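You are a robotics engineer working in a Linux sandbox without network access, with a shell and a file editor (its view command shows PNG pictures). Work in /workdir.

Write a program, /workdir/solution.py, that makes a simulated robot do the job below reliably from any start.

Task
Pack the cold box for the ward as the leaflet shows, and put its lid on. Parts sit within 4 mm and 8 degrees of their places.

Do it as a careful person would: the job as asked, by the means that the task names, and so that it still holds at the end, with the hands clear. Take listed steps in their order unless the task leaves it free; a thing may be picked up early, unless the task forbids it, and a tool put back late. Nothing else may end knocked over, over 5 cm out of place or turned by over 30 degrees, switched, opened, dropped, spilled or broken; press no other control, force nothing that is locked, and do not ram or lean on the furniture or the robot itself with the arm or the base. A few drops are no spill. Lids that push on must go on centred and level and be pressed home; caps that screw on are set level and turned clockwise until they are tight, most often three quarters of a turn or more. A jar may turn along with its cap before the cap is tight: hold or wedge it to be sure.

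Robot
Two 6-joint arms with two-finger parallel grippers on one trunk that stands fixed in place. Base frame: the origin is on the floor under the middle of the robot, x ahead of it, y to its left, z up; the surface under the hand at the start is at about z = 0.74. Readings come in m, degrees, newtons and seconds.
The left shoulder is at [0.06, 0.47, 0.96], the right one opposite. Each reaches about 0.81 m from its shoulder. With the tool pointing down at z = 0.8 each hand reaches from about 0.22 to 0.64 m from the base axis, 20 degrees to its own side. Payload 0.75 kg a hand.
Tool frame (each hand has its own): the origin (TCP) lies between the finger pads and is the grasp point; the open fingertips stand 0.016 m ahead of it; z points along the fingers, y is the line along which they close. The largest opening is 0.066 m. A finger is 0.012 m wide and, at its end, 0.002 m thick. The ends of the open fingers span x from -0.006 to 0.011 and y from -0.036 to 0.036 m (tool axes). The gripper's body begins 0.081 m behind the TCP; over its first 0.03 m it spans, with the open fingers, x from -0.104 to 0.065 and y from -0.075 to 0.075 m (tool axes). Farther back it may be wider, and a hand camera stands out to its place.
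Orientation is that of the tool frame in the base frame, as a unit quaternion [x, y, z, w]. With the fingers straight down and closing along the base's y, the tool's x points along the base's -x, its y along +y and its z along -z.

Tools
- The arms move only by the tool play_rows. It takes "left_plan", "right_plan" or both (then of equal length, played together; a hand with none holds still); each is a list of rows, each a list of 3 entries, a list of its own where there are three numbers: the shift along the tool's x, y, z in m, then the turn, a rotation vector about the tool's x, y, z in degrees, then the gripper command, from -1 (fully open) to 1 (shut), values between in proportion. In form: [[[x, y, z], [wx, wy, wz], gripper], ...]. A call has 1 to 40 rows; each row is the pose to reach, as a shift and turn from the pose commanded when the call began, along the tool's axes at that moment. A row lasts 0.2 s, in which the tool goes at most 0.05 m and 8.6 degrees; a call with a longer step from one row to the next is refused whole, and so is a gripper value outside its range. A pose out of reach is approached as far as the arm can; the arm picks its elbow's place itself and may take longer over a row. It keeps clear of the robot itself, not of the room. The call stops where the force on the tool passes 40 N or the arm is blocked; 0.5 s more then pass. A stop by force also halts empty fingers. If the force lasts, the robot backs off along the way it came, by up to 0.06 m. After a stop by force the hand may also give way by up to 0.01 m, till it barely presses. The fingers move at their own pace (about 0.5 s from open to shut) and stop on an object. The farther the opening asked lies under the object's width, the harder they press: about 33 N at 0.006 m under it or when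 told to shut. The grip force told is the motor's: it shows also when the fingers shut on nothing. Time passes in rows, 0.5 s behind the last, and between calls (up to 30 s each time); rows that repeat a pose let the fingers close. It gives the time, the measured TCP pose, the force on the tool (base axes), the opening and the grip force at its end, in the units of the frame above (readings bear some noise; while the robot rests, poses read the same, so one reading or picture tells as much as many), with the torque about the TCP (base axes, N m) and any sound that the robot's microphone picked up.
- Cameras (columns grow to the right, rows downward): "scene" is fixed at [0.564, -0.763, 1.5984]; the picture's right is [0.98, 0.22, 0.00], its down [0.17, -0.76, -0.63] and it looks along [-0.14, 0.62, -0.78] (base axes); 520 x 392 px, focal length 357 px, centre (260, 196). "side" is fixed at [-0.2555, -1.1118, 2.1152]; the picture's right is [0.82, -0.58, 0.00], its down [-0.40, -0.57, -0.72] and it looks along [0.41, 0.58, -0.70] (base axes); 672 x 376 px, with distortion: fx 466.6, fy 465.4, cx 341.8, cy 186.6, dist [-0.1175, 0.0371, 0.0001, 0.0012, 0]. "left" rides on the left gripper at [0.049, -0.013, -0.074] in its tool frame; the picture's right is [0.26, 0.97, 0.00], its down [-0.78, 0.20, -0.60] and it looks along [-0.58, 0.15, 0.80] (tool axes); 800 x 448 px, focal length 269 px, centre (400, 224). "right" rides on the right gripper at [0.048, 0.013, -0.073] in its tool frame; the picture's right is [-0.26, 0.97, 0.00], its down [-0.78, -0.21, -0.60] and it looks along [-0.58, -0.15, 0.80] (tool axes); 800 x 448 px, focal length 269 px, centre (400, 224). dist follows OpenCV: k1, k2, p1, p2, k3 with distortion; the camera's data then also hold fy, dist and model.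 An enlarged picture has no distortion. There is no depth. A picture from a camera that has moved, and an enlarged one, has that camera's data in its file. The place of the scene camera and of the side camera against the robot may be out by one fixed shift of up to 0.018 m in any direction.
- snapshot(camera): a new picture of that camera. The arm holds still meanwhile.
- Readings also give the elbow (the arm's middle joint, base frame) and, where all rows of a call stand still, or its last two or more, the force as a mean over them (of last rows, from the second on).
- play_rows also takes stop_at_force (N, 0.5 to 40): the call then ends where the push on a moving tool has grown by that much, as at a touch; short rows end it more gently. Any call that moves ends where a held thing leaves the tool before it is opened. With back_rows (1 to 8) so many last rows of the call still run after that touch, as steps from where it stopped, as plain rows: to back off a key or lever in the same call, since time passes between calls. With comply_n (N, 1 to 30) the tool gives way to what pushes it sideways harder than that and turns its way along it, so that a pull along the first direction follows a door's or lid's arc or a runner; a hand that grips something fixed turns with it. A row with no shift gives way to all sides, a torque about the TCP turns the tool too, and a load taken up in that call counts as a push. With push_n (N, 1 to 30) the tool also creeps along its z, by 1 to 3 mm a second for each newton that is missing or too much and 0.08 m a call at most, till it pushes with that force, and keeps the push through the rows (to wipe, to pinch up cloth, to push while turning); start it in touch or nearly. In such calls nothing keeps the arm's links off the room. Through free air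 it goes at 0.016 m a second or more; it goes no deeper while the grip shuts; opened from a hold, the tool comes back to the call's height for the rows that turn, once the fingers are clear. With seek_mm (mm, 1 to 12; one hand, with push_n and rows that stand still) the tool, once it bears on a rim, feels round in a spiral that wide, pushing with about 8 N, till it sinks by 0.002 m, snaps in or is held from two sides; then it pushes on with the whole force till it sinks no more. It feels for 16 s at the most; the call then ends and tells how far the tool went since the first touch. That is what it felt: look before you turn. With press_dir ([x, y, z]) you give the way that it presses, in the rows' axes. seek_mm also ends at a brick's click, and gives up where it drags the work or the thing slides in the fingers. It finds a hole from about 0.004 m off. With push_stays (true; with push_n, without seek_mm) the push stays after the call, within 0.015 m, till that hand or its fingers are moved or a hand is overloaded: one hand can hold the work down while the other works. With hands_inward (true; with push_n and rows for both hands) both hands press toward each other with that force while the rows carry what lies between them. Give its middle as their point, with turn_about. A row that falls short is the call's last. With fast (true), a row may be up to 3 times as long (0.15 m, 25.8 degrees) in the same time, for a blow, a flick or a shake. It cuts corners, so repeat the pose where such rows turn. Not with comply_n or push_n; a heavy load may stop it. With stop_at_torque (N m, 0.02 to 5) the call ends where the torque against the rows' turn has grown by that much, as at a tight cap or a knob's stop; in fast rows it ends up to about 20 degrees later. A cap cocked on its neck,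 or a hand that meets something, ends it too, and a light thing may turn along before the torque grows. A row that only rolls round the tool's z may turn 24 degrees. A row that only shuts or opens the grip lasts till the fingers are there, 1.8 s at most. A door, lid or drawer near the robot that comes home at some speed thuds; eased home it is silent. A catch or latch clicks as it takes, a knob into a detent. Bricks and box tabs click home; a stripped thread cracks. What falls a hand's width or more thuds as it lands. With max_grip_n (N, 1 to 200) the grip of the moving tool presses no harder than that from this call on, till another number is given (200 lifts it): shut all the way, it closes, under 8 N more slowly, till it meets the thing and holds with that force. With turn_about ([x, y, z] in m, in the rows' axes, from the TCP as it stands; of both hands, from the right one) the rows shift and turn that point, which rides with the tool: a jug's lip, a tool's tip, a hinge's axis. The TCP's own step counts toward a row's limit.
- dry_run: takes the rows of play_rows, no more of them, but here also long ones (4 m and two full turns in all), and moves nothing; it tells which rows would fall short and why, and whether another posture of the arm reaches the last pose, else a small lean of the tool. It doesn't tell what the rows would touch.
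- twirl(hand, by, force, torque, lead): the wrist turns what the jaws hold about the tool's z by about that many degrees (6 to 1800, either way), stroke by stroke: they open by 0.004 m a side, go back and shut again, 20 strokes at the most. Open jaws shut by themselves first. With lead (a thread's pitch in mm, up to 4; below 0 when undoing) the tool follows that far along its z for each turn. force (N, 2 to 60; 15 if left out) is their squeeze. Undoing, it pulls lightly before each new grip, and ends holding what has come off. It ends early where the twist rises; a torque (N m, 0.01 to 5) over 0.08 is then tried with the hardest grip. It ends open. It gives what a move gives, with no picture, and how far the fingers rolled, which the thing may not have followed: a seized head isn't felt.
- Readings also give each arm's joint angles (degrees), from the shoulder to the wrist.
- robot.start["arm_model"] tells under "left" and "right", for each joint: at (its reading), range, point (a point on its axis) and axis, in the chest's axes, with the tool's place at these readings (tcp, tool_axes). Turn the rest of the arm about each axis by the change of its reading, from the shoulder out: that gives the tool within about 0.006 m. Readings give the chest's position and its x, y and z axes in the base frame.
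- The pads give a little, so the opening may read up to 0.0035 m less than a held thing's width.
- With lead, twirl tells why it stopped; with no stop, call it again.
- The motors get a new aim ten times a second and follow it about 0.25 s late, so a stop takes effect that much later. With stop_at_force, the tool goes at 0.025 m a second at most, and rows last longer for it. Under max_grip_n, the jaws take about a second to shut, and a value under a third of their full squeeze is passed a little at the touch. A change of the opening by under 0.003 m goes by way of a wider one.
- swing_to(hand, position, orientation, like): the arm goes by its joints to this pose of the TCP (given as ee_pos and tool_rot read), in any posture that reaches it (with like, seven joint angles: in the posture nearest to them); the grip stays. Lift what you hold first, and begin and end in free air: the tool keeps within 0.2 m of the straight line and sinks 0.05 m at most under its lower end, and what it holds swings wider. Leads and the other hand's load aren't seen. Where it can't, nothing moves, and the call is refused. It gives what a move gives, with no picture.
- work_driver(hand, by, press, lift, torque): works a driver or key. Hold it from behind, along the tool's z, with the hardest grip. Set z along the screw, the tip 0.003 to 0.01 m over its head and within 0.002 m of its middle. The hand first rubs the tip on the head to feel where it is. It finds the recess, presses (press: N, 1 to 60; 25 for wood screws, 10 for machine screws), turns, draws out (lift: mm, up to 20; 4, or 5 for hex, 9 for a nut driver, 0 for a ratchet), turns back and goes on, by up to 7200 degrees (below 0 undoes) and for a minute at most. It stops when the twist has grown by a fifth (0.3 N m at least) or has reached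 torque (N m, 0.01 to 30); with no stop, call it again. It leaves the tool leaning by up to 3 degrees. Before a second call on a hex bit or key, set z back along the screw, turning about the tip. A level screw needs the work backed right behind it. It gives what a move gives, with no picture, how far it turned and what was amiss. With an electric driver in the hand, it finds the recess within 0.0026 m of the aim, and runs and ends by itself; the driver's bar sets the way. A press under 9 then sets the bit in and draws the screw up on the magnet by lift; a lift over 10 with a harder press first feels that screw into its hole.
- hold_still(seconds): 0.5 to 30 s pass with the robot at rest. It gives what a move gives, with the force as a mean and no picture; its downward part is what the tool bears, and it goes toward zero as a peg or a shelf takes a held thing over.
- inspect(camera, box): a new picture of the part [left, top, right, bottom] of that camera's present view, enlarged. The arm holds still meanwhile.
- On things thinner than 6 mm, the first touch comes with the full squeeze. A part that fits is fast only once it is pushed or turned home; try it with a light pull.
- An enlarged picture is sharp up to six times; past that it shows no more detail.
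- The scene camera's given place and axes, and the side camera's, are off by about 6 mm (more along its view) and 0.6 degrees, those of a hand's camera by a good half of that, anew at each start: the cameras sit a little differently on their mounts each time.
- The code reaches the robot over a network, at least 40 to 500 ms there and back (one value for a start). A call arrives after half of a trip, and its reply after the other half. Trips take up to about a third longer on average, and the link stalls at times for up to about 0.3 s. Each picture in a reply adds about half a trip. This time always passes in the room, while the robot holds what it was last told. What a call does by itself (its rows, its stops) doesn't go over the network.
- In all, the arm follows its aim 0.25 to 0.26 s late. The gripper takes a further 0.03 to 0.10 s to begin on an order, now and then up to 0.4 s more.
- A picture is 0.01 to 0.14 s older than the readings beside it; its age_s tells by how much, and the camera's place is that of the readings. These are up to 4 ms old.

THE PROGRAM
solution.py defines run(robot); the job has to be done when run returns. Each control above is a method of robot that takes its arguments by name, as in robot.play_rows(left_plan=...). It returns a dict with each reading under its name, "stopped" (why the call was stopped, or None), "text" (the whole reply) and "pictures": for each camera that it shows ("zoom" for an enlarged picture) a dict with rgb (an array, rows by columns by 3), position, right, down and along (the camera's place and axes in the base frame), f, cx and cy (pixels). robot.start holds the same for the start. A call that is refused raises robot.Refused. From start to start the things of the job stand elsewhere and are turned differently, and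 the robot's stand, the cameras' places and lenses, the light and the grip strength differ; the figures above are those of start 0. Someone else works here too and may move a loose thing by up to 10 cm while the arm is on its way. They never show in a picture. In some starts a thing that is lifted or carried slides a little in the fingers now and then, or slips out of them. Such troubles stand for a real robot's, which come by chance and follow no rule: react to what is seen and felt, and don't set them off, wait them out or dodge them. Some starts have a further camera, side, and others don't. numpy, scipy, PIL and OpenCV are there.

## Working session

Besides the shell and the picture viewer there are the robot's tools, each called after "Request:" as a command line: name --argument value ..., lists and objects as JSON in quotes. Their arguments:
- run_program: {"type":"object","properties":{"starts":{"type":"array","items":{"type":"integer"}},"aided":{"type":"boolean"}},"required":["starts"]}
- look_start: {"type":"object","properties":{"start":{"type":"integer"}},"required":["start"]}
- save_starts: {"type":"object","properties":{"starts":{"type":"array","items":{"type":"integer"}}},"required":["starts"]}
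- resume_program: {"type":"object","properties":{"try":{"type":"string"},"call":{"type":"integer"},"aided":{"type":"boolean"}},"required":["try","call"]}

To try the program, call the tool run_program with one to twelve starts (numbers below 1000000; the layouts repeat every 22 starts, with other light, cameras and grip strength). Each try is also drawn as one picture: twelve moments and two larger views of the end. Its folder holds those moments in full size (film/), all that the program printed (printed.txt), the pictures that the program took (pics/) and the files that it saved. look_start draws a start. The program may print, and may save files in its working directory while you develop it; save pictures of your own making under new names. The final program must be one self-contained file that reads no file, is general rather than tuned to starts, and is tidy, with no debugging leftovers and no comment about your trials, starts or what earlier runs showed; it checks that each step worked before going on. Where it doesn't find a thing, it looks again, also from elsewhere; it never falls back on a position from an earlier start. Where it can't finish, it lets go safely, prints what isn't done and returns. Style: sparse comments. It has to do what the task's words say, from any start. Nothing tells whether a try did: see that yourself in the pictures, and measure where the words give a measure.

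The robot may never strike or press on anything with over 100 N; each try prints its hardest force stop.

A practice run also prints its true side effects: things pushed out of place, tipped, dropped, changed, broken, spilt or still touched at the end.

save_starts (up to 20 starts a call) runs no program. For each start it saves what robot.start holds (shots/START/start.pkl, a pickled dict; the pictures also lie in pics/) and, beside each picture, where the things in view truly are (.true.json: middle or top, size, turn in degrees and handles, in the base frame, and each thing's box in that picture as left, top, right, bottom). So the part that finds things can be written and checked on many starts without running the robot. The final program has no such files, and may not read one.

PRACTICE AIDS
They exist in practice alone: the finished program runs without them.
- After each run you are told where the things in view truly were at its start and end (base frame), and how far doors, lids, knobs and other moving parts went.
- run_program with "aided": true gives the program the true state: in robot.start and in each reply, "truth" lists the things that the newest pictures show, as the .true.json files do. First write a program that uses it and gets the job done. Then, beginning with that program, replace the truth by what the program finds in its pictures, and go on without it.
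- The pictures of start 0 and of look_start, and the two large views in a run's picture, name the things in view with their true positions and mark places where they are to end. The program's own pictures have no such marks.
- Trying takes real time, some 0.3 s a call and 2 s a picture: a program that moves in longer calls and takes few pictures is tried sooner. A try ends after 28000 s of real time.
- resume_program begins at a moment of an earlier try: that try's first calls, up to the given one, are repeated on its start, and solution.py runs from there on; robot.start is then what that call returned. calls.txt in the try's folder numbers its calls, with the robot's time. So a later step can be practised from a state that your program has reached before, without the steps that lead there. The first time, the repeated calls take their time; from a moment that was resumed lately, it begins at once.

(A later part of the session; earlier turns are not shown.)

```bash
cd /workdir && cat src/e_scene.py src/f_plan.py
```

```text
# ---------------------------------------------------------------- what stands where

CELL = 0.01
CELLS = np.stack(np.meshgrid(np.arange(0.15, 0.8, CELL), np.arange(-0.7, 0.7, CELL), [TABLE], indexing="ij"), -1)[:, :, 0]


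def average(poses, weights):
    w = np.divide(weights, np.sum(weights))
    return pose(w @ np.array(poses)[:, :3, 3], Rotation.from_matrix(np.array(poses)[:, :3, :3]).mean(w).as_matrix())


class Scene:
    def __init__(self, arms):
        self.arms, self.parts, self.box = arms, [], None
        self.calibration = Calibration(arms)
        self.bare = np.zeros(CELLS.shape[:2])

    def of(self, kind):
        return [p for p in self.parts if p.kind is kind]

    def standing(self, without=()):
        return [p for p in self.parts if p not in without and all(p is not a.held for a in self.arms)]

    def solids(self, without=(), grow=0.0):
        return [S for p in self.standing(without) for S in p.solids(grow)]

    def find_box(self, views):
        found = [(v, F) for v in views for F in spot(v, BOX, level=TABLE, tilt=6)]
        groups = [[(v, G) for v, G in found if gap(F.T, G.T)[0] < 0.08] for _, F in found]
        group = max(groups, key=lambda g: sum(F.count * F.share for _, F in g), default=[])
        if len(group) < 2:
            return
        self.calibration.box_moved()
        for view, F in sorted(group, key=lambda x: -x[1].count):
            self.calibration.add(view, F)
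        for view in views:
            view.arm.place(view)
            F = fit([view], BOX, self.calibration.box, spread(0.02, 0.02, 3, 3), doubt=0.025)
            if F.good(0.6, 90):
                self.calibration.add(view, F)
        for view in views:
            view.arm.place(view)
        self.box = Part(BOX, self.calibration.box)
        self.parts = [self.box] + [p for p in self.parts if p.kind is not BOX]

    def label_side(self, views):
        """Positive where the box's label is on its -y side, negative where on the other."""
        P = np.array([(x, -0.076, z) for x in np.linspace(-0.05, 0.05, 11) for z in np.linspace(0.037, 0.068, 5)])
        votes = 0.0
        for view in views:
            for side in (1, -1):
                W = xf(self.box.T, P * [1, side, 1])
                facing = unit(view.eye - W) @ self.box.T[:3, 1] * -side
                ok = view.sees(W, self.solids([self.box])) & (facing > 0.25)
                if ok.sum() > 15:
                    blue = sample(view.colour("blue"), view.project(W[ok])) > 0.3
                    votes += side * (facing[ok] * (1 - 2 * blue)).sum() / len(P)
        return votes

    def support(self, kind, T, views, others):
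        """How well the pictures bear out a part at this pose, and the pose that they suggest."""
        score, poses, weights = 0.0, [], []
        for view in views:
            if view.sees(xf(T, [kind.centre]), others)[0] or kind.radius > 0.05 and view.inside(xf(T, kind.centre)):
                F = fit([view], kind, T, spread(0.01, 0.003, 2.5, 6), others, 0.009)
                score += F.count * (1 - 0.5 / max(F.share, 0.25))
                if F.good(0.5, 10):
                    poses.append(F.T)
                    weights.append(F.merit / view.depth(xf(T, kind.centre)) ** 2)
        return (score, average(poses, weights)) if poses else (0.0, T)

    def levels(self):
        """Heights other than the table's on which a dropped part may have come to rest."""
        packed = any(p.seat is not None for p in self.of(INSERT))
        tops = [p.T[2, 3] + FOAM for p in self.of(INSERT) + self.of(LID) if p.seat is None][:1]
        return [TABLE + FLOOR + FOAM * packed, TABLE + RIM - 0.004] + tops

    def search(self, kind, views, loads=(), levels=()):
        """Adds the missing parts of a kind that the pictures show."""
        others, guesses = self.solids() + list(loads), []

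        def possible(T):
            skin = xf(T, kind.skin)
            near = clearance(skin, self.standing())
            return near > -0.009 and (skin[:, 2].min() < TABLE + 0.02 or near < 0.008)

        found = [F for v in views for z in [TABLE + 0.003, *levels] for F in spot(v, kind, others, z) if possible(F.T)]
        for F in sorted(found, key=lambda F: -F.merit):
            if sum(gap(F.T, T)[0] < 0.012 and F.T[:3, 2] @ T[:3, 2] > 0.9 for T in guesses) < 2:
                guesses.append(F.T)
        for score, T in sorted((self.support(kind, T, views, others) for T in guesses), key=lambda x: -x[0]):
            part = Part(kind, T)
            apart = all(norm(part.centre - p.centre) > 0.028 for p in self.of(kind))
            if score > 4 + 200 * kind.radius and apart and len(self.of(kind)) < kind.count:
                self.parts.append(part)

    def put_box(self, T):
        self.box.T = T
        for part in self.parts:
            if part.seat is not None:
                part.T = T @ part.in_box

    def see_box(self, view, loads, doubt):
        """Refits the box, also if it has been moved, and learns from it."""
        box, others, last = self.box, self.solids([self.box]) + loads, self.box.seen
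        if last is not None and last.arm is view.arm and np.abs(last.q - view.q).max() < 15:
            F = fit([view], BOX, box.T, spread(0.002, 0.002, 0.7, 0.7), others, 0.007)
            if F.good(0.8, 15) or F.total < 25:
                return self.adopt_box(view, F, F.good(0.8, 15))
        old = BOX.levelled(box.T)
        old[2, 3] = TABLE
        info = spread(doubt, 0.006, 1.5, 200 * doubt)
        F = fit([view], BOX, old, info, others, doubt)
        if F.share < 0.7 and F.total > 60:
            fits = [fit([view], BOX, shifted(old, d), info, others, 0.025) for d in ring(0.025, 0, 6)]
            if not any(G.good(0.8, 80) for G in fits):
                fits += spot(view, BOX, loads, TABLE)
            F = max(fits + [F], key=lambda F: F.merit)
            F.T = F.T @ rot("z", 180 * (F.T[:3, 0] @ old[:3, 0] < 0))
        self.adopt_box(view, F, F.good(0.7, 60) or F.good(0.85, 30) and gap(F.T, old)[0] < 0.01)

    def adopt_box(self, view, F, good):
        if DEBUG: DEBUG("box", view.arm, view, F)
        if good:
            if gap(F.T, self.box.T)[0] > 0.012:
                self.calibration.box_moved()
            relative = inv(view.T) @ F.T
            if F.count > 120:
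                self.calibration.add(view, F)
                view.arm.place(view)
            self.put_box(view.T @ relative)
            self.box.seen = view

    def see_packed(self, part, view, loads, loose=False):
        """Refits a part that is in its seat; loose, without taking for granted that it sits well."""
        flat = self.box.T @ at(*part.in_box[:2, 3], part.seat.place[2, 3], yaw_of(part.in_box))
        info = spread(0.004, 0.003, 3, 4) if loose else spread(0.002, 0.0012, 0.6, 1.5)
        F = fit([view], part.kind, flat, info, self.solids([part]) + loads, 0.007)
        if DEBUG: DEBUG("part", view.arm, view, F, part)
        if F.good(0.6, 14 + 400 * part.kind.radius):
            part.T, part.in_box, part.seen = F.T, inv(self.box.T) @ F.T, view
        return F.good(0.6, 14 + 400 * part.kind.radius)

    def see_part(self, part, view, loads):
        """Refits a loose part, also if it has been moved."""
        kind, others = part.kind, self.solids([part]) + loads
        rest, tilt = kind.levelled(part.T), 3 if kind.radius > 0.06 else 1.2
        if gap(rest, part.T)[1] > 9:
            rest, tilt = part.T, 5
        F = fit([view], kind, part.T, spread(0.008, 0.004, tilt, 8), others, 0.011, rest)
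        if DEBUG: DEBUG("part", view.arm, view, F, part)
        if F.good(0.52 if gap(F.T, part.T)[0] < 0.005 else 0.65, 12 + 300 * kind.radius):
            part.T, part.seen = F.T, view
        elif F.total > 25 and F.share < 0.4:
            self.parts.remove(part)
            self.search(kind, [view], loads)
            if len(self.of(kind)) < kind.count:
                self.parts.append(part)

    def loads(self, view):
        """What the hands put between a camera and the scene."""
        solids = [S for a in self.arms if a.held for S in moved(a.tool @ a.hold, a.held.kind.solids, 0.004)]
        return solids + [S for a in self.arms if a is not view.arm for S in a.solids(0.01)]

    def update(self, view, doubt=0.012):
        """Brings the box and the parts near a camera up to date."""
        loads = self.loads(view)
        if norm(self.box.centre - view.eye) < 0.45:
            self.see_box(view, loads, doubt)
        for part in sorted(self.standing([self.box]), key=lambda p: norm(p.centre - view.eye)):
            if norm(part.centre - view.eye) < 0.3 and view.inside(part.centre):
                if part.seat is None:
                    self.see_part(part, view, loads)
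                elif part.kind is INSERT:
                    self.see_packed(part, view, loads)
        if not any(a.held for a in self.arms):
            self.map_ground(view)

    def map_ground(self, view):
        """Gathers where the table is bare, and where the boards and its near edge are."""
        P = CELLS.reshape(-1, 3)
        ok = view.inside(P) & (norm(P - view.eye, axis=1) < 0.65)
        ok[ok] = view.sees(P[ok], self.solids(grow=0.008))
        if ok.any():
            rgb = sample(view.smooth, view.project(P[ok]))
            taken = (view.likeness(rgb, "board") > 0.15) | (P[ok, 0] < 0.25) & (rgb.max(1) < 0.45 * view.white[2])
            self.bare[ok.reshape(self.bare.shape)] += (1 - 2.5 * taken) / norm(P[ok] - view.eye, axis=1) ** 2

    def room(self, least):
        """A function that tells how far points are from ground not known to be bare."""
        far = cv2.distanceTransform((self.bare > least).astype(np.uint8), cv2.DIST_L2, 5) * CELL

        def lookup(P):
            i = np.clip(np.rint((P - CELLS[0, 0])[..., :2] / CELL).astype(int), 0, np.subtract(far.shape, 1))
            return far[i[..., 0], i[..., 1]]
        return lookup


# ---------------------------------------------------------------- planning

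APPROACH, HOVER, CARRY = 0.06, RIM + 0.025, 0.04
SLACK, TIGHT, RELEASE = 0.024, 0.011, 0.009
REGRASP = 3.0
RIM_POINTS = lattice(corners((-0.1, -0.07, 0), (0.1, 0.07, RIM + 0.003)), (11, 8, 2))[1::2]
RIM_POINTS = RIM_POINTS[(np.abs(RIM_POINTS[:, :2]) > (0.099, 0.069)).any(1)]


def clearance(P, parts):
    """Least distance from each set of points to the parts, up to 0.04 m."""
    flat = P.reshape(-1, 3)
    d = np.full(len(flat), 0.04)
    for part in parts:
        near = np.flatnonzero(((flat - part.centre) ** 2).sum(1) < (np.hypot(part.kind.radius, part.kind.height / 2) + 0.04) ** 2)
        d[near] = np.minimum(d[near], distance(xf(inv(part.T), flat[near]), part.kind.slabs))
    return d.reshape(P.shape[:-1]).min(-1)


def crowding(paths, openings, parts, margin, ground=TABLE, least=0.0015):
    """Cost of the nearness of the hand to the parts and the table, for arrays of poses that it passes."""
    c = np.zeros(openings.shape)
    for opening in np.unique(openings):
        some, P = openings == opening, hand_points(opening)
        W = [xf(G[some], P) for G in paths]
        c[some] = np.min([clearance(w, parts) for w in W] + [W[0][:, P[:, 2] < -0.02, 2].min(1) - ground - 0.004], 0)
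    return np.where(c < least, np.inf, (2 * np.maximum(1 - c / margin, 0)) ** 2)


def posture(arm, G, rise):
    """Cost of holding something at these tool poses and above them."""
    return arm.strain(G) + 0.5 * arm.strain(raised(G, rise)) + ((180 - tilt_of(G)) / 35) ** 2


def grasp_poses(kind, T):
    """Tool poses for a part, lifted where the fingertips would meet the ground, and what that costs."""
    G = T @ kind.grasps
    tips = xf(G, TIPS)[..., 2].min(-1) - np.abs(G[..., 2, 1]) * (kind.widths[:, None] + SLACK) / 2
    lift = np.maximum(xf(T, kind.points)[:, 2].min() + 0.002 - tips, 0)
    return raised(G, lift), np.where(np.abs(G[..., 2, 1]) < 0.35, kind.effort + (lift / 0.005) ** 2, np.inf)


def nearing(G, widths, parts):
    """Cost of bringing the hand to these grasps, opened wide and opened only a little."""
    paths = [backed(G, d) for d in (0, 0.02, 0.04, APPROACH)] + [raised(G, CARRY)]
    wide = crowding(paths, widths + SLACK, parts, 0.012)
    narrow, some = np.full(len(G), np.inf), wide > 4
    narrow[some] = 4 + crowding([P[some] for P in paths], widths[some] + TIGHT, parts, 0.012, least=0.0)
    return np.array([wide, narrow])


def table_costs(arm, kind, T, parts=None, only=True):
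    """Cost of each grasp for taking a part from this pose or leaving it there; without parts, a quick guess."""
    G, cost = grasp_poses(kind, T)
    ok = np.isfinite(cost) & only & (tilt_of(G) > 120)
    cost = np.where(ok, cost, np.inf)
    cost[ok] += posture(arm, G[ok], CARRY) + 0.3 * arm.strain(backed(G[ok], APPROACH))
    if parts is not None:
        ok = np.isfinite(cost)
        cost[ok] += nearing(G[ok], (kind.widths[:, None] + 0 * ok)[ok], parts).min(0)
    return cost


def folded(kind, cost):
    """Costs of grasps with the part turned the best of its equal ways."""
    return np.min([np.roll(cost, k * len(cost) // kind.turns, 0) for k in range(kind.turns)], 0)


class Seat:
    """A part's place in the box's frame. Each gate is a narrow entry on the way down to it:
    its height over the place, the sideways offset at which it is passed, and the error allowed there."""

    def __init__(self, kind, place, gates, neighbours, base=None):
        self.kind, self.place, self.gates, self.base, self.part = kind, place, gates, base, None
        self.rise = HOVER - place[2, 3]
        self.ease = np.where(np.abs(kind.pitches) < 46, kind.effort + (np.minimum(kind.pitches, 0) / 20) ** 2, np.inf)
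        ok = np.isfinite(self.ease)
        parts = [Part(BOX, np.eye(4))] + [Part(s.kind, s.place) for s in neighbours]
        self.ease[ok] += leaving(place @ kind.grasps[ok], (kind.widths[:, None] + 0 * ok)[ok] + RELEASE, parts)

    @property
    def T(self):
        """The place, carried along with the insert where it lies in that."""
        if self.base is None or self.base.part is None:
            return self.place
        insert = self.base.part.in_box
        return at(*xf(insert, (0, 0, FOAM))[:2], 0, yaw_of(insert)) @ self.place

    def costs(self, arm, box):
        cost, ok = self.ease.copy(), np.isfinite(self.ease)
        cost[ok] += posture(arm, box @ self.T @ self.kind.grasps[ok], self.rise)
        return folded(self.kind, cost)

    def error(self, T):
        """How far a pose in the box's frame is from the place, in m and degrees."""
        D, half = inv(self.T) @ T, 180 / self.kind.turns
        yaw = 0 if self.kind.turns > 2 else abs((yaw_of(D) + half) % (2 * half) - half)
        return norm((xf(D, self.kind.centre) - self.kind.centre) * [1, 1, 0.6]), max(tilt_of(D), yaw)


def leaving(G, openings, parts, ground=0.0, least=0.0015):
    """Cost of opening the hand this wide at these poses and lifting it."""
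    return crowding([raised(G, dz) for dz in (0, 0.01, 0.025)], openings, parts, 0.007, ground, least)


def seats_of_box():
    rim, ribs, level = RIM - FLOOR, RIBS - FLOOR, FLOOR + FOAM - SOCKET
    seats = [Seat(PACK, at(side * 0.0785, 0, FLOOR), [(rim, -side * 0.004, 0.003), (ribs, 0, 0.002)], []) for side in (-1, 1)]
    insert = Seat(INSERT, at(0, 0, FLOOR), [(rim, 0, 0.0025), (ribs, 0, 0.0022)], seats)
    seats.append(insert)
    vials = [Seat(VIAL, at(*xy, level), [], []) for xy in HOLES]
    seats += [Seat(VIAL, v.place, [(SOCKET, 0, 0.0015)], seats + [u for u in vials if u is not v], insert) for v in vials]
    seats.append(Seat(LOGGER, at(*SLOT, level), [(SOCKET, 0, 0.0015)], seats, insert))
    return seats + [Seat(LID, at(0, 0, RIM - PLUG), [(PLUG, 0, 0.0028)], [])]


class Move:
    """Taking a part with one grasp and leaving it at a pose on the table, or with none, in its seat."""

    def __init__(self, arm, part, costs, target=None):
        self.arm, self.part, self.target, self.cost = arm, part, target, costs.min()
        self.index = np.unravel_index(costs.argmin(), costs.shape)
        self.width = part.kind.widths[self.index[0]]


def drag_path(A, B, n=10):
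    """Poses of the box on its way: first towards the robot, then sideways and round."""
    turn, way = wrap(yaw_of(B) - yaw_of(A)), (B - A)[:3, 3]
    return np.array([shifted(A @ rot("z", turn * t ** 3), way * [t * (2 - t), t ** 3, 0]) for t in np.linspace(0, 1, n)])


class Planner:
    def __init__(self, scene):
        self.scene, self.arms, self.seats = scene, scene.arms, seats_of_box()
        self.box_goal, self.reserved, self.barred = None, [], []

    def free(self, kind):
        return [s for s in self.seats if s.kind is kind and s.part is None]

    def seat_costs(self, arm, kind):
        box = self.scene.box.T if self.box_goal is None else self.box_goal
        return np.min([s.costs(arm, box) for s in self.free(kind)], 0)

    def choose(self, kind):
        """The best next move that brings a part of this kind to its seat, or nearer to it."""
        parts = [p for p in self.scene.of(kind) if p.seat is None]
        picks = [(a, p, table_costs(a, kind, p.T, self.scene.standing([p])) + p.misses) for p in parts for a in self.arms]
        moves = [Move(a, p, c + self.seat_costs(a, kind)) for a, p, c in picks]
        if min(m.cost for m in moves) > REGRASP + 2:
            moves += self.stagings(*min(picks, key=lambda x: x[2].min()))
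        return min(moves, key=lambda m: m.cost)

    def best_seat(self, arm):
        """The free seat that suits a held part as it sits in the hand, and the part's turn in it."""
        kind, best = arm.held.kind, (np.inf, None, None)
        turns = np.linspace(0, 360, 72 if kind.turns > 2 else kind.turns, endpoint=False)
        for seat in self.free(kind):
            G = self.scene.box.T @ seat.T @ rot("z", turns) @ inv(arm.hold)
            cost = leaving(G, np.full(len(G), arm.opening + 0.003 + RELEASE), self.scene.standing(), TABLE, -0.002) + posture(arm, G, seat.rise)
            best = min(best, (cost.min(), seat, rot("z", turns[cost.argmin()])), key=lambda x: x[0])
        return best[1:]

    def widest(self, arm):
        """How far the hand may open where it is."""
        openings = np.minimum(arm.opening + 0.003 + RELEASE + np.array([0.021, 0.012, 0.005, 0]), 0.066)
        return openings[leaving(np.array([arm.tool] * 4), openings, self.scene.standing(), TABLE - 0.01, -1).argmin()]

    def aside(self, part):
        picks = [(a, part, table_costs(a, part.kind, part.T, self.scene.standing([part])) + part.misses) for a in self.arms]
        return min((m for pick in picks for m in self.stagings(*pick)), key=lambda m: m.cost, default=None)

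    def free_spots(self, part, rest):
        """Some points on the bare table, each with the yaws at which a part has room there."""
        room, others = self.scene.room(0), self.scene.standing([part]) + self.reserved + self.barred
        P, yaws = CELLS[10:42:3, 26:115:4].reshape(-1, 3), np.arange(0, 360, 30)
        for p in P[np.argsort(np.sin(np.arange(len(P)) * 12.9))]:
            W = xf(pose(p) @ rot("z", yaws) @ rest, part.kind.skin)
            ok = (room(W).min(1) > 0.022) & (np.abs(W[..., 1]).max(1) < 0.5)
            if ok.any() and (clearance(W[ok], others) > 0.035).any():
                yield p, yaws[ok][clearance(W[ok], others) > 0.035]

    def resting_place(self, arm):
        """A free place on the table for the held part, as it sits in the hand."""
        part, best = arm.held, (np.inf, None)
        for extra, rest in enumerate(part.kind.rests):
            for p, yaws in itertools.islice(self.free_spots(part, rest), 60):
                T = pose(p) @ rot("z", yaws) @ rest
                G = T @ inv(arm.hold)
                cost = posture(arm, G, CARRY) + leaving(G, np.full(len(G), arm.opening + SLACK), self.scene.standing(), TABLE) + 6 * extra
                best = min(best, (cost.min(), T[cost.argmin()]), key=lambda x: x[0])
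        return best[1]

    def stagings(self, arm, part, pick):
        """Moves that leave a part on the table, where it is easier to take it on to its seat."""
        kind, others = part.kind, self.scene.standing([part]) + self.reserved
        if not np.isfinite(pick.min()):
            return []
        stand = np.where(np.abs(kind.pitches) < 53, 2 * REGRASP + (kind.pitches / 35) ** 2, np.inf)
        onward = {a: np.minimum(self.seat_costs(a, kind), stand) for a in self.arms}

        def move(T, parts, after):
            cost = pick + table_costs(arm, kind, T, parts, pick < pick.min() + 6)
            rest = after(T, parts) if np.isfinite(cost.min()) else 0
            return Move(arm, part, cost + rest + REGRASP + 2 * norm(T[:3, 3] - part.T[:3, 3]), T)

        def after(T, parts):
            return min((table_costs(a, kind, T, parts, c < np.inf) + c).min() for a, c in onward.items())

        for rest in kind.rests:
            moves, period = [], 360 // (kind.turns if rest is kind.rests[0] else 1)
            for p, yaws in itertools.islice(self.free_spots(part, rest), 45):
                known = functools.cache(lambda yaw: after(at(*p, yaw) @ rest, None))
                moves += [move(at(*p, yaw) @ rest, None, lambda *_: known(yaw % period)) for yaw in yaws]
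            moves = [move(m.target, others, after) for m in sorted(moves, key=lambda m: m.cost)[:12]]
            if any(np.isfinite(m.cost) for m in moves):
                return moves
        return []

    def box_plan(self, fixed=()):
        """Where to drag the box so that both hands work well in it: (move, parts in the way), or None to leave it."""
        scene, box = self.scene, self.scene.box
        loose = [p for p in scene.standing([box]) if p.seat is None]
        picks = {(a, p): table_costs(a, p.kind, p.T) for a in self.arms for p in loose}
        holds = {a: table_costs(a, BOX, box.T, loose) + box.misses for a in self.arms}
        rough = scene.room(-1e-9)
        outline = lattice(corners((-0.102, -0.072, 0.012), (0.102, 0.072, 0.012)), (15, 11, 1))[:165]

        def work(T):
            total = 0.0
            for seat in (s for s in self.seats if s.part is None):
                costs = {a: seat.costs(a, T) for a in self.arms}
                direct = [(picks[a, p] + costs[a]).min() - min(picks[b, p].min() for b in self.arms)
                          for a in self.arms for p in loose if p.kind is seat.kind and np.isfinite(picks[a, p].min())]
                total += min(direct + [REGRASP + c.min() for c in costs.values()] + [50])
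            return total

        best, least = None, work(box.T) - 1.5
        for x, y, turn in itertools.product(np.arange(0.3, 0.43, 0.03), np.arange(-0.16, 0.17, 0.04), range(-60, 61, 15)):
            path = drag_path(box.T, at(x, y, TABLE, yaw_of(box.T) + turn))
            swept = xf(path, outline)
            room = rough(swept).min(1)
            if room[-1] < 0.025 or room.min() < min(0.015, room[0]):
                continue
            gaps = [(p, clearance(swept, [p])) for p in loose]
            in_way = [p for p, c in gaps if c[1:].min() < min(0.018, c[0] - 0.002) or c[-1] < 0.025]
            cost = (turn / 45) ** 2 + sum(1.5 + 25 * p.kind.radius + 100 * (p in fixed) for p in in_way)
            moves = [Move(a, box, c + 0.5 * table_costs(a, BOX, path[-1], only=np.isfinite(c)), path[-1]) for a, c in holds.items()]
            move = min(moves, key=lambda m: m.cost)
            cost += 0.3 * move.cost
            if cost < least and cost + work(path[-1]) < least:
                best, least = (move, in_way), cost + work(path[-1])
        return best

    def margins(self, arm, Q):
        """How far the hand and its load keep from everything at these postures."""
        P = hand_points(max(arm.opening, arm.aperture))
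        if arm.held is not None:
            P = np.vstack([P, xf(arm.hold, arm.held.kind.skin)])
        W = xf(arm.true(Q), P)
        other = next(a for a in self.arms if a is not arm).body()
        mine = arm.body(Q)
        apart = norm(mine[:, :, None] - other, axis=-1).min((1, 2)) - 0.075
        far_side = (0.72 + 0.5 * (W[..., 2] - TABLE) - W[..., 0]).min(1)
        return np.min([clearance(W, self.scene.standing()), W[..., 2].min(1) - TABLE - 0.01, apart, far_side,
                       off_plate(arm.true(Q)) - 0.01], 0)

    def route(self, arm, goal):
        """Postures by which the arm gets to a goal posture clear of everything."""
        def above(q):
            Q = arm.solve(raised(np.array([arm.true(q)] * 3), np.array([0.04, 0.09, 0.15])))[0]
            return [[]] + [[x] for x in Q[np.isfinite(strain(Q, 0))]]

        best, most = None, -np.inf
        options = sorted(itertools.product(enumerate(above(arm.q)), enumerate(above(goal))), key=lambda x: x[0][0] + x[1][0])
        for stations in [a + b + [goal] for (_, a), (_, b) in options] + [above(arm.q)[-1] + [arm.home] + above(goal)[-1] + [goal]]:
            Q = np.array([arm.q] + stations)
            Q = np.vstack([np.linspace(a, b, 3 + int(np.abs(b - a) @ [0.6, 0.6, 0.5, 0.2, 0.25, 0.1])) for a, b in zip(Q, Q[1:])])
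            c, p = self.margins(arm, Q), arm.true(Q)[:, :3, 3]
            need = np.min([0.03 + 0 * c] + [c[k] - 0.003 + 0.15 * norm(p - p[k], axis=1) for k in (0, -1)], 0)
            if (c - need).min() >= 0:
                return stations
            if (c - need).min() > most:
                best, most = stations, (c - need).min()
        return best

    def vantage(self, arm, T):
        """A posture at or near a tool pose from which the camera sees the box's rim past the held part."""
        steps = np.vstack([(0, 0, 0)] + [ring(r, z, 12) for r in (0.05, 0.1, 0.15) for z in (0.01, 0.06)])
        poses = np.array([shifted(T @ rot("y", tilt), d) for tilt in (0, -12, 12) for d in steps])
        cost = 0.3 * arm.strain(poses) + [np.divide(gap(T, U), (0.1, 20)).sum() for U in poses]
        Q, rim, best = arm.solve(poses)[0], xf(self.scene.box.T, RIM_POINTS), (np.inf, None)
        for k in np.argsort(cost):
            if cost[k] < best[0] and (k == 0 or self.margins(arm, Q[k:k + 1])[0] > 0.018):
                blind = max(1 - arm.would_see(Q[k], rim, []).mean() / 0.45, 0)
                best = min(best, (cost[k] + 5 * blind, Q[k]), key=lambda x: x[0])
        return best[1]

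    def viewpoint(self, arms, points, span, shun=(), without=(), slant=0):
        """An arm and a posture from which its camera sees the points well, from about this far."""
        target, solids, best = points.mean(0), self.scene.solids(without, -0.002), (np.inf, None, None)
        turns = (rot("z", np.arange(0.0, 360, 15))[:, None] @ DOWN @ rot("y", -np.arange(-25.0, 51, 15))).reshape(-1, 4, 4)
        for arm in arms:
            solids_now = solids + next(a for a in self.arms if a is not arm).solids()
            aims = xf(arm.mount, span * unit(np.array([(u, -0.3, 1.0) for u in (-0.4, 0.0, 0.4)])))
            T = np.vstack([shifted(turns, target - turns[:, :3, :3] @ aim) for aim in aims])
            Q, short = arm.solve(T)
            cost = strain(Q, np.maximum(short - 0.06, 0)) + 20 * short + np.abs(Q - arm.q).max(1) / 150
            sight = unit((T @ arm.mount)[:, :3, 3] - target)
            cost += ((np.degrees(np.arccos(sight[:, 2])) - slant) / 30) ** 2 + sum(3 * (sight @ s > 0.9) for s in shun)
            order = [k for k in np.argsort(cost)[:60] if np.isfinite(cost[k])]
            for k, margin in zip(order, self.margins(arm, Q[order]) if order else []):
                if margin > 0.03 and cost[k] < best[0]:
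                    total = cost[k] + 8 * (1 - arm.would_see(Q[k], points, solids_now).mean())
                    best = min(best, (total, arm, Q[k]), key=lambda x: x[0])
        return best[1:]
```

```bash
cd /workdir && cat src/g_job.py dev/rec.py
```

```text
# ---------------------------------------------------------------- the job

SURVEY = [(0.46, 0.2, 1.02, -150, -10), (0.46, 0.2, 1.02, -90, -10), (0.3, 0.22, 1.02, -30, 0), (0.52, 0.3, 1.02, 30, 5)]
ORDER = [PACK, INSERT, VIAL, LOGGER, LID]


class Lowering:
    """Guides a held part down into a seat; sight measures part and box anew and tells whether it could."""

    def __init__(self, scene, arm, seat, turn):
        self.scene, self.arm, self.seat, self.turn = scene, arm, seat, turn

    def place(self, height, aside=0.0):
        return self.scene.box.T @ pose((aside, 0, height)) @ self.seat.T @ self.turn

    def goal(self, height, aside=0.0):
        return self.place(height, aside) @ inv(self.arm.hold)

    def miss(self, aside=0.0):
        """Sideways error of the part's foot, and its height over the seat."""
        foot = self.seat.kind.foot
        off = xf(inv(self.place(0, aside)) @ self.arm.tool @ self.arm.hold, foot) - foot
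        return norm(off[:, :2], axis=1).max(), off[:, 2].mean()

    def align(self, sight, height, aside, allowed):
        for _ in range(4):
            self.arm.line(self.goal(height + 0.008, aside), 0.008, lead=0.5)
            seen = sight()
            if DEBUG: DEBUG("miss", self, aside, "align")
            if not seen or self.miss(aside)[0] > 0.014:
                return False
            if self.miss(aside)[0] < allowed:
                return True
        return self.miss(aside)[0] < 2 * allowed

    def enter(self, sight, height, aside, allowed):
        for _ in range(3):
            if not self.align(sight, height, aside, allowed):
                return False
            self.arm.line(self.goal(height - 0.012, aside), 0.004, touching=True, lead=0.3)
            seen = sight()
            if DEBUG: DEBUG("miss", self, aside, "enter")
            if seen and self.miss()[1] < height - 0.0045:
                return True
            self.arm.relax()
            self.arm.line(raised(self.arm.tool, 0.006))
        return False

    def lower(self, sight):
        """True with the part down in its seat; False with it back above the box."""
        if all(self.enter(sight, *gate) for gate in self.seat.gates):
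            self.arm.line(self.goal(-0.007), 0.005, touching=True, lead=0.5)
            if DEBUG: DEBUG("miss", self, 0, "home")
            if self.miss()[1] < 0.007:
                return True
            self.arm.relax()
        self.arm.line(raised(self.arm.tool, self.seat.rise - self.miss()[1]), 0.008)
        return False


class Job:
    def __init__(self, robot):
        self.arms = [Arm(robot, side) for side in ("left", "right")]
        self.scene = Scene(self.arms)
        self.plan = Planner(self.scene)

    def other(self, arm):
        return self.arms[arm is self.arms[0]]

    def go(self, arm, q, alone=True):
        if alone:
            self.park(self.other(arm))
        for _ in range(3):
            if arm.swing(self.plan.route(arm, q)):
                return
            arm.line(raised(arm.tool, 0.03))
        raise Stuck("the %s arm is blocked" % arm.side)

    def park(self, arm):
        if np.abs(arm.q - arm.home).max() > 5:
            self.go(arm, arm.home, alone=False)

    def look(self, arm, doubt=0.012):
        view = arm.picture()
        view.load_seen = arm.held is not None and arm.see_load(view, self.scene.solids())
        self.scene.update(view, doubt)
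        return view

    def look_at(self, points, span, shun=(), doubt=0.012, **options):
        arm, q = self.plan.viewpoint([a for a in self.arms if a.held is None], points, span, shun, **options)
        if arm is not None:
            arm.aperture = 0.066
            self.go(arm, q)
            return self.look(arm, doubt)

    # ---- finding things

    def tour(self):
        views = []
        for arm in sorted(self.arms, key=lambda a: -np.abs(a.q - a.home).max()):
            arm.aperture = 0.066
            for q in [arm.solve(arm.station(*s))[0] for s in SURVEY] + [arm.home]:
                self.go(arm, q)
                views.append(arm.picture())
        return views

    def survey(self):
        scene, views = self.scene, self.tour()
        for arm in self.arms:
            arm.find_fingers([v for v in views if v.arm is arm])
        for view in views:
            view.arm.place(view)
        scene.find_box(views)
        if scene.box is None:
            raise Stuck("the cold box was not found")
        for kind in KINDS[1:]:
            scene.search(kind, views)
        for view in views:
            scene.map_ground(view)
        if scene.label_side(views) < 0:
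            scene.put_box(scene.box.T @ rot("z", 180))
        for kind in KINDS[1:]:
            self.find(kind)

    def find(self, kind, near=None, views=()):
        """Looks for missing parts of a kind: in pictures at hand, round a point, then all over the table."""
        scene, views = self.scene, list(views)

        def missing():
            if len(scene.of(kind)) < kind.count and views:
                scene.search(kind, views, levels=scene.levels())
            return len(scene.of(kind)) < kind.count

        points = [] if near is None else [near[:2]] * 3
        points += [(x, y) for y in (0.15, -0.15, 0.45, -0.45) for x in (0.35, 0.62)]
        shun = []
        for x, y in points:
            if not missing():
                return
            area = ring(0.09, TABLE + 0.03, 12, x, y)
            view = self.look_at(area, 0.32, shun if near is not None and len(shun) < 3 else ())
            if view is not None:
                views.append(view)
                shun.append(unit(view.eye - area.mean(0)))
        if missing():
            raise Stuck("a %s was not found" % kind.name)

    def lose(self, part, views=()):
        self.scene.parts.remove(part)
        self.find(part.kind, part.centre, views)
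        found = self.scene.parts[-1]
        if norm(found.centre - part.centre) < 0.01:
            found.misses, found.redone = part.misses + 0.3, part.redone

    def find_box_again(self, doubt):
        box, shun = self.scene.box, []
        for span in (0.3, 0.36, 0.42):
            view = self.look_at(xf(box.T, RIM_POINTS), span, shun, doubt=doubt, slant=20)
            if view is not None and box.seen is view:
                return
            shun += [] if view is None else [unit(view.eye - box.centre)]
        raise Stuck("the cold box is no longer to be seen")

    # ---- taking and leaving

    def take(self, move):
        """Grips a part; False if it is not where it was, or the grip fails."""
        arm, part, kind, scene = move.arm, move.part, move.part.kind, self.scene
        planned, G = part.T, grasp_poses(kind, part.T)[0][move.index]
        gape = move.width + (SLACK, TIGHT)[nearing(G[None], np.array([move.width]), scene.standing([part])).argmin()]
        arm.aperture = min(gape, 0.066)
        self.go(arm, arm.solve(backed(G, APPROACH))[0])
        view = self.look(arm)
        if part not in scene.parts:
            return False
        if part.seen is not view:
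            part.misses[move.index] += 1
            self.find_box_again(0.03) if kind is BOX else self.lose(part, [view])
            return False
        if max(np.divide(gap(planned, part.T), (0.015, 12))) > 1:
            return False
        G = grasp_poses(kind, part.T)[0][move.index]
        arrived = arm.line(backed(G, 0.035)) and arm.reach(G, 0.0015, 0.008, 2)
        if DEBUG: DEBUG("grasp", arm, G, part)
        if arrived and gap(arm.tool, G)[0] < 0.007:
            before = arm.tool
            arm.grip(0)
            if -0.006 < arm.opening - move.width < 0.003:
                arm.held, arm.pinch, arm.hold_seen = part, xf(kind.grasps[move.index], (PAD_X, 0, 0.005)), False
                arm.hold = kind.squared(inv(before) @ part.T, arm.pinch)
                return True
            arm.grip(gape)
        part.misses[move.index] += 2
        arm.line(backed(arm.tool, APPROACH))
        return False

    def let_go(self, arm, lift):
        arm.relax()
        opening = self.plan.widest(arm)
        part, arm.held = arm.held, None
        part.T = arm.tool @ arm.hold
        arm.grip(opening)
        arm.line(raised(arm.tool, lift), 0.008)

    def set_down(self, arm, target=None):
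        """Leaves the held part on the table."""
        part = arm.held
        for _ in range(4):
            if target is None or not np.isfinite(posture(arm, target @ inv(arm.hold), CARRY)):
                target = self.plan.resting_place(arm)
            if target is None:
                break
            self.go(arm, arm.solve(raised(target, CARRY) @ inv(arm.hold))[0])
            self.look(arm)
            if clearance(xf(target, part.kind.skin), self.scene.standing()) > 0.01:
                arm.line(raised(target, 0.008) @ inv(arm.hold), lead=0.7)
                arm.line(raised(target, -0.01) @ inv(arm.hold), 0.004, touching=True)
                if DEBUG: DEBUG("down", arm, target)
                if xf(arm.tool @ arm.hold, part.kind.points)[:, 2].min() < TABLE + 0.01:
                    self.let_go(arm, CARRY + 0.02)
                    part.T, part.misses = part.kind.levelled(part.T), 0 * part.misses
                    return
                arm.relax()
                arm.line(raised(arm.tool, CARRY))
            self.plan.barred.append(Part(part.kind, target))
            target = None
        raise Stuck("there is no room to put the %s down" % part.kind.name)

    def carry_out(self, move):
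        arm, part, box = move.arm, move.part, self.scene.box
        if DEBUG: DEBUG("move", move)
        if not np.isfinite(move.cost):
            raise Stuck("the %s cannot be reached" % part.kind.name)
        if not self.take(move):
            return
        in_box = (np.abs(xf(inv(box.T), part.centre)[:2]) < (0.1, 0.07)).all()
        try:
            arm.line(raised(arm.tool, max(TABLE + HOVER - xf(part.T, part.kind.points)[:, 2].min(), CARRY) if in_box else CARRY), 0.008)
            self.look(arm)
            if move.target is not None:
                self.set_down(arm, move.target)
            elif not self.seat(arm):
                self.set_down(arm)
        except Slipped:
            if DEBUG: DEBUG("SLIPPED")
            part.T, arm.held = arm.tool @ arm.hold, None
            self.lose(part)

    # ---- the box

    def drag(self, move):
        arm, scene = move.arm, self.scene
        if DEBUG: DEBUG("move", move)
        if not self.take(move):
            return False
        start = scene.box.T
        path = drag_path(start, move.target, 200)[np.rint(199 * ease(int(gap(start, move.target)[0] / 0.01) + 8)).astype(int)]
        try:
            arm.trace(raised(path @ inv(start) @ arm.tool, 0.002), touching=True)
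            self.let_go(arm, 0.06)
        except Slipped:
            arm.held = None
            arm.line(raised(arm.tool, 0.06))
        scene.put_box(scene.box.T)
        scene.calibration.box_moved()
        self.find_box_again(0.03)
        return True

    def bring_box(self):
        """Draws the box to where both hands reach into it, after clearing its way."""
        plan, fixed = self.plan, []
        for _ in range(12):
            found = plan.box_plan(fixed)
            if found is None:
                break
            move, in_way = found
            if in_way:
                plan.box_goal, plan.reserved = move.target, [Part(BOX, T) for T in drag_path(self.scene.box.T, move.target)]
                aside = plan.aside(in_way[0])
                plan.box_goal, plan.reserved = None, []
                if aside is None or not np.isfinite(aside.cost):
                    fixed.append(in_way[0])
                else:
                    self.carry_out(aside)
            else:
                self.drag(move)

    # ---- packing

    def seat(self, arm):
        """Lowers the held part into its seat and leaves it there; False if it is still in the hand."""
        scene, part = self.scene, arm.held
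        for _ in range(4):
            seat, turn = self.plan.best_seat(arm)
            if seat is None:
                return False
            way = Lowering(scene, arm, seat, turn)
            sight = self.hover(way)
            if sight is not None and way.lower(sight):
                break
        else:
            return False
        if part.kind is LID:
            arm.press(18, 2)
        self.let_go(arm, max(seat.rise - 0.035, 0.05))
        seat.part, part.seat, part.in_box = part, seat, seat.T @ turn
        scene.put_box(scene.box.T)
        scene.calibration.box_moved()
        self.check(part, [self.look(self.other(arm) if part.kind is LID else arm)])
        return True

    def hover(self, way):
        """Brings the part over its seat; gives the function that measures both, or None if the box is not where it was."""
        arm, box, over = way.arm, self.scene.box, way.goal(way.seat.rise)
        if arm.held.kind is LID:
            self.go(arm, arm.solve(over)[0])
            sight = self.watcher(arm)
            seen = sight()
        else:
            self.go(arm, self.plan.vantage(arm, over))
            sight = lambda: self.look(arm).load_seen
            seen = self.look(arm) is box.seen
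        if not seen:
            self.find_box_again(0.03)
        elif max(np.divide(gap(over, way.goal(way.seat.rise)), (0.02, 10))) < 1:
            if way.miss()[0] > 0.02:
                self.go(arm, arm.solve(way.goal(way.seat.rise))[0])
            return sight

    def watcher(self, arm):
        """Brings the other hand's camera to where it sees lid and box; gives a function that measures with it."""
        scene, helper = self.scene, self.other(arm)
        side = xf(scene.box.T, np.vstack([rounded(0.109, 0.079, 0.014, z, n=2) for z in (0.01, 0.09, 0.125)]))
        _, q = self.plan.viewpoint([helper], side, 0.27, slant=50)
        helper.aperture = 0.066
        self.go(helper, helper.home if q is None else q, alone=False)

        def sight():
            view = helper.picture()
            view.blockers += arm.solids(0.012)
            lid = fit([view], LID, arm.tool @ arm.hold, spread(0.008, 0.008, 1.5, 2), scene.solids(), 0.012)
            box = fit([view], BOX, scene.box.T, spread(0.008, 0.008, 1.5, 2), moved(lid.T, LID.solids, 0.002), 0.012)
            if DEBUG: DEBUG("watch", view, lid, box)
            if not (lid.good(0.6, 50) and box.good(0.6, 50)):
                return False
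            arm.hold = inv(arm.tool) @ scene.box.T @ inv(box.T) @ lid.T
            return True
        return sight

    def check(self, part, views):
        """Makes sure that a packed part sits right, from further sides if need be; if not, it counts as loose again."""
        scene, seat, shun = self.scene, part.seat, []
        top = xf(part.T, part.kind.points[part.kind.points[:, 2] > 0.45 * part.kind.height])
        part.seen = None
        for k in range(3):
            view = views[-1] if k == 0 else self.look_at(top, 0.2 + part.kind.radius, shun, without=[part], slant=45 * (part.kind is LID))
            if view is None:
                continue
            views.append(view)
            shun.append(unit(view.eye - top.mean(0)))
            seen = scene.see_packed(part, view, scene.loads(view), loose=True)
            if DEBUG: DEBUG("seated", part, view)
            if seen and max(np.divide(seat.error(part.in_box), (0.0033 + 0.001 * part.redone, 6))) < 1:
                return
        seat.part = part.seat = None
        part.redone, part.misses = part.redone + 1, 0 * part.misses
        if part.seen is None:
            self.lose(part, [v for v in views[-1:] if v])

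    def review(self):
        """Looks over all that is in the box."""
        view = self.look_at(xf(self.scene.box.T, rounded(0.08, 0.04, 0.01, 0.075, n=2)), 0.24)
        views = [view]
        for part in [p for p in self.scene.parts if p.seat is not None and p.kind is not INSERT]:
            self.check(part, views)

    def next_kind(self):
        return next((kind for kind in ORDER if self.plan.free(kind)), None)

    def pack(self):
        reviewed = False
        for _ in range(45):
            kind = self.next_kind()
            if kind is None:
                return
            if kind is LID and not reviewed:
                self.review()
                reviewed = self.next_kind() is LID
            else:
                self.carry_out(self.plan.choose(kind))
        if self.next_kind() is not None:
            raise Stuck("the %s would not go into its place" % self.next_kind().name)

    def withdraw(self):
        for arm in self.arms:
            with contextlib.suppress(Stuck, Slipped):
                if arm.held is not None:
                    self.set_down(arm)
            with contextlib.suppress(Stuck, Slipped):
                self.park(arm)


def run(robot):
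    job = Job(robot)
    try:
        job.survey()
        job.bring_box()
        job.pack()
        print("The cold box is packed and closed.")
    except (Stuck, robot.Refused) as why:
        print("Stopped: %s. Not in place: %s." % (why, ", ".join(s.kind.name for s in job.plan.seats if s.part is None)))
    job.withdraw()


import pickle, time, traceback
LOG, NOTES, REC, LIMIT = [], [], [], 420
NAMES={'cold box':BOX,'cool pack':PACK,'insulin vial':VIAL,'temperature logger':LOGGER,'vial insert':INSERT,'cold box lid':LID}
OUT=open('debug.txt','w')
def say(*a):
    print('%3d'%REC[0].n,*a,file=OUT,flush=True)
def six(D):
    return '[%s mm %s deg]'%(' '.join('%.1f'%x for x in D[:3,3]*1e3),' '.join('%.1f'%x for x in np.degrees(logm(D[:3,:3]))))
def truth_rel(kind,near):
    """true foot of the part nearest to a point, in the box frame"""
    tr=getattr(REC[0],'truth_',None) or []
    b=[t for t in tr if t['name']=='cold box']; c=[t for t in tr if NAMES.get(t['name']) is kind]
    if not b or not c: return ''
    t=min(c,key=lambda t:norm(np.subtract(t['centre'],near))); B=at(*b[0]['centre'][:2],TABLE,b[0]['yaw'])
    return 'TRUE centre in box %s yaw %d tilt %d'%((xf(inv(B),t['centre'])*1e3).round(0),wrap(t['yaw']-b[0]['yaw']),t['tilt'])
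def DEBUG(what,*a):
    job=REC[1] if len(REC)>1 else None
    if what in('load','box','part'):
        arm,view,F=a[:3]; kind=arm.held.kind if what=='load' else BOX if what=='box' else a[3].kind
        NOTES.append(dict(n=REC[0].n,what=what,kind=kind.name,T=F.T,cam=view.T,count=F.count,share=F.share,opening=view.opening,tool=arm.true(view.q)))
        if what=='load': say('   load',F.count,'%.2f'%F.share,six(inv(arm.hold)@inv(arm.true(view.q))@F.T),'open %.1f'%(view.opening*1e3))
        elif what=='box':
            if F.count: say('   box',F.count,'%.2f'%F.share,six(inv(job.scene.box.T)@F.T))
        elif F.count and norm(a[3].centre-view.eye)<.2: say('   part',kind.name,F.count,'%.2f'%F.share,six(inv(a[3].T)@F.T))
    elif what=='watch':
        view,lid,box=a
        for k,F in((LID,lid),(BOX,box)): NOTES.append(dict(n=REC[0].n,what=what,kind=k.name,T=F.T,cam=view.T,count=F.count,share=F.share,opening=view.opening,tool=view.arm.true(view.q)))
        say('   watch',lid.count,'%.2f'%lid.share,box.count,'%.2f'%box.share,six(inv(box.T)@lid.T))
    elif what=='move':
        m=a[0];k=m.part.kind
        say('MOVE',k.name,m.arm.side,'at',m.part.centre.round(3),'a%d p%d c%.1f'%(m.index[0],k.pitches[m.index[1]],m.cost),'' if m.target is None else '> %s tilt %d yaw %d'%(m.target[:2,3].round(2),tilt_of(m.target),yaw_of(m.target)),'t=%.0f'%REC[0].t)
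    elif what=='grasp': say('  grasp err',six(inv(a[1])@a[0].tool))
    elif what=='down': say('  down',six(inv(a[1])@a[0].tool@a[0].hold))
    elif what=='miss':
        way,aside,why=a; arm=way.arm; B=inv(job.scene.box.T); goal=B@way.place(0,aside); T=B@arm.tool@arm.hold; D=T@inv(goal); D[:3,3]=T[:3,3]-goal[:3,3]
        say('  ',why,six(D),'%.1f'%(way.miss(aside)[0]*1e3),truth_rel(arm.held.kind,xf(arm.tool@arm.hold,(0,0,arm.held.kind.height/2))) if LOG[-1]['call']=='snapshot' else '')
    elif what=='seated':
        p,view=a; T=p.in_box; e=p.seat.error(T)
        say(' SEATED',p.kind.name,p.seen is view,(xf(T,(0,0,p.kind.height/2))*1e3).round(1),'err %.1f mm %.1f deg'%(e[0]*1e3,e[1]),truth_rel(p.kind,p.centre))
    else: say(what,*a)


class Recorder:
    def __init__(self, robot):
        self.robot, self.start, self.Refused, self.n = robot, robot.start, robot.Refused, 0
        REC.append(self)
        self.keep("start", {}, robot.start)

    def keep(self, name, args, r):
        d = {k: v for k, v in r.items() if k not in ("pictures",)}
        d["pictures"] = {c: {k: v for k, v in p.items() if k != "rgb"} for c, p in r.get("pictures", {}).items()}
        LOG.append(dict(call=name, n=self.n, args=args, reply=d, wall=time.time()))
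        if "t" in r: self.t = r["t"]
        if r.get("truth"): self.truth_ = r["truth"]
        if r.get("stopped"): say("   STOPPED", r["stopped"])
        for l in r.get('text','').split('\n'):
            if any(w in l for w in('sound','heard','click','thud','seek','push')): say('   TEXT',l[:200])

    def __getattr__(self, name):
        f = getattr(self.robot, name)

        def call(**args):
            if self.n > LIMIT: raise RuntimeError('call budget')
            r = f(**args)
            self.n += 1
            self.keep(name, args, r)
            return r
        return call


real_run, real_init = run, Job.__init__
def init(self, robot):
    real_init(self, robot); REC.append(self)
Job.__init__ = init


def run(robot):
    np.set_printoptions(precision=4, suppress=True, linewidth=170)
    try:
        real_run(Recorder(robot))
    except Exception:
        print(traceback.format_exc()); say(traceback.format_exc())
    finally:
        print('calls',REC[0].n,'t %.0f'%REC[0].t,'cpu %.0f'%time.process_time())
        pickle.dump(LOG, open("log.pkl", "wb")); pickle.dump(NOTES, open("notes.pkl", "wb"))
```

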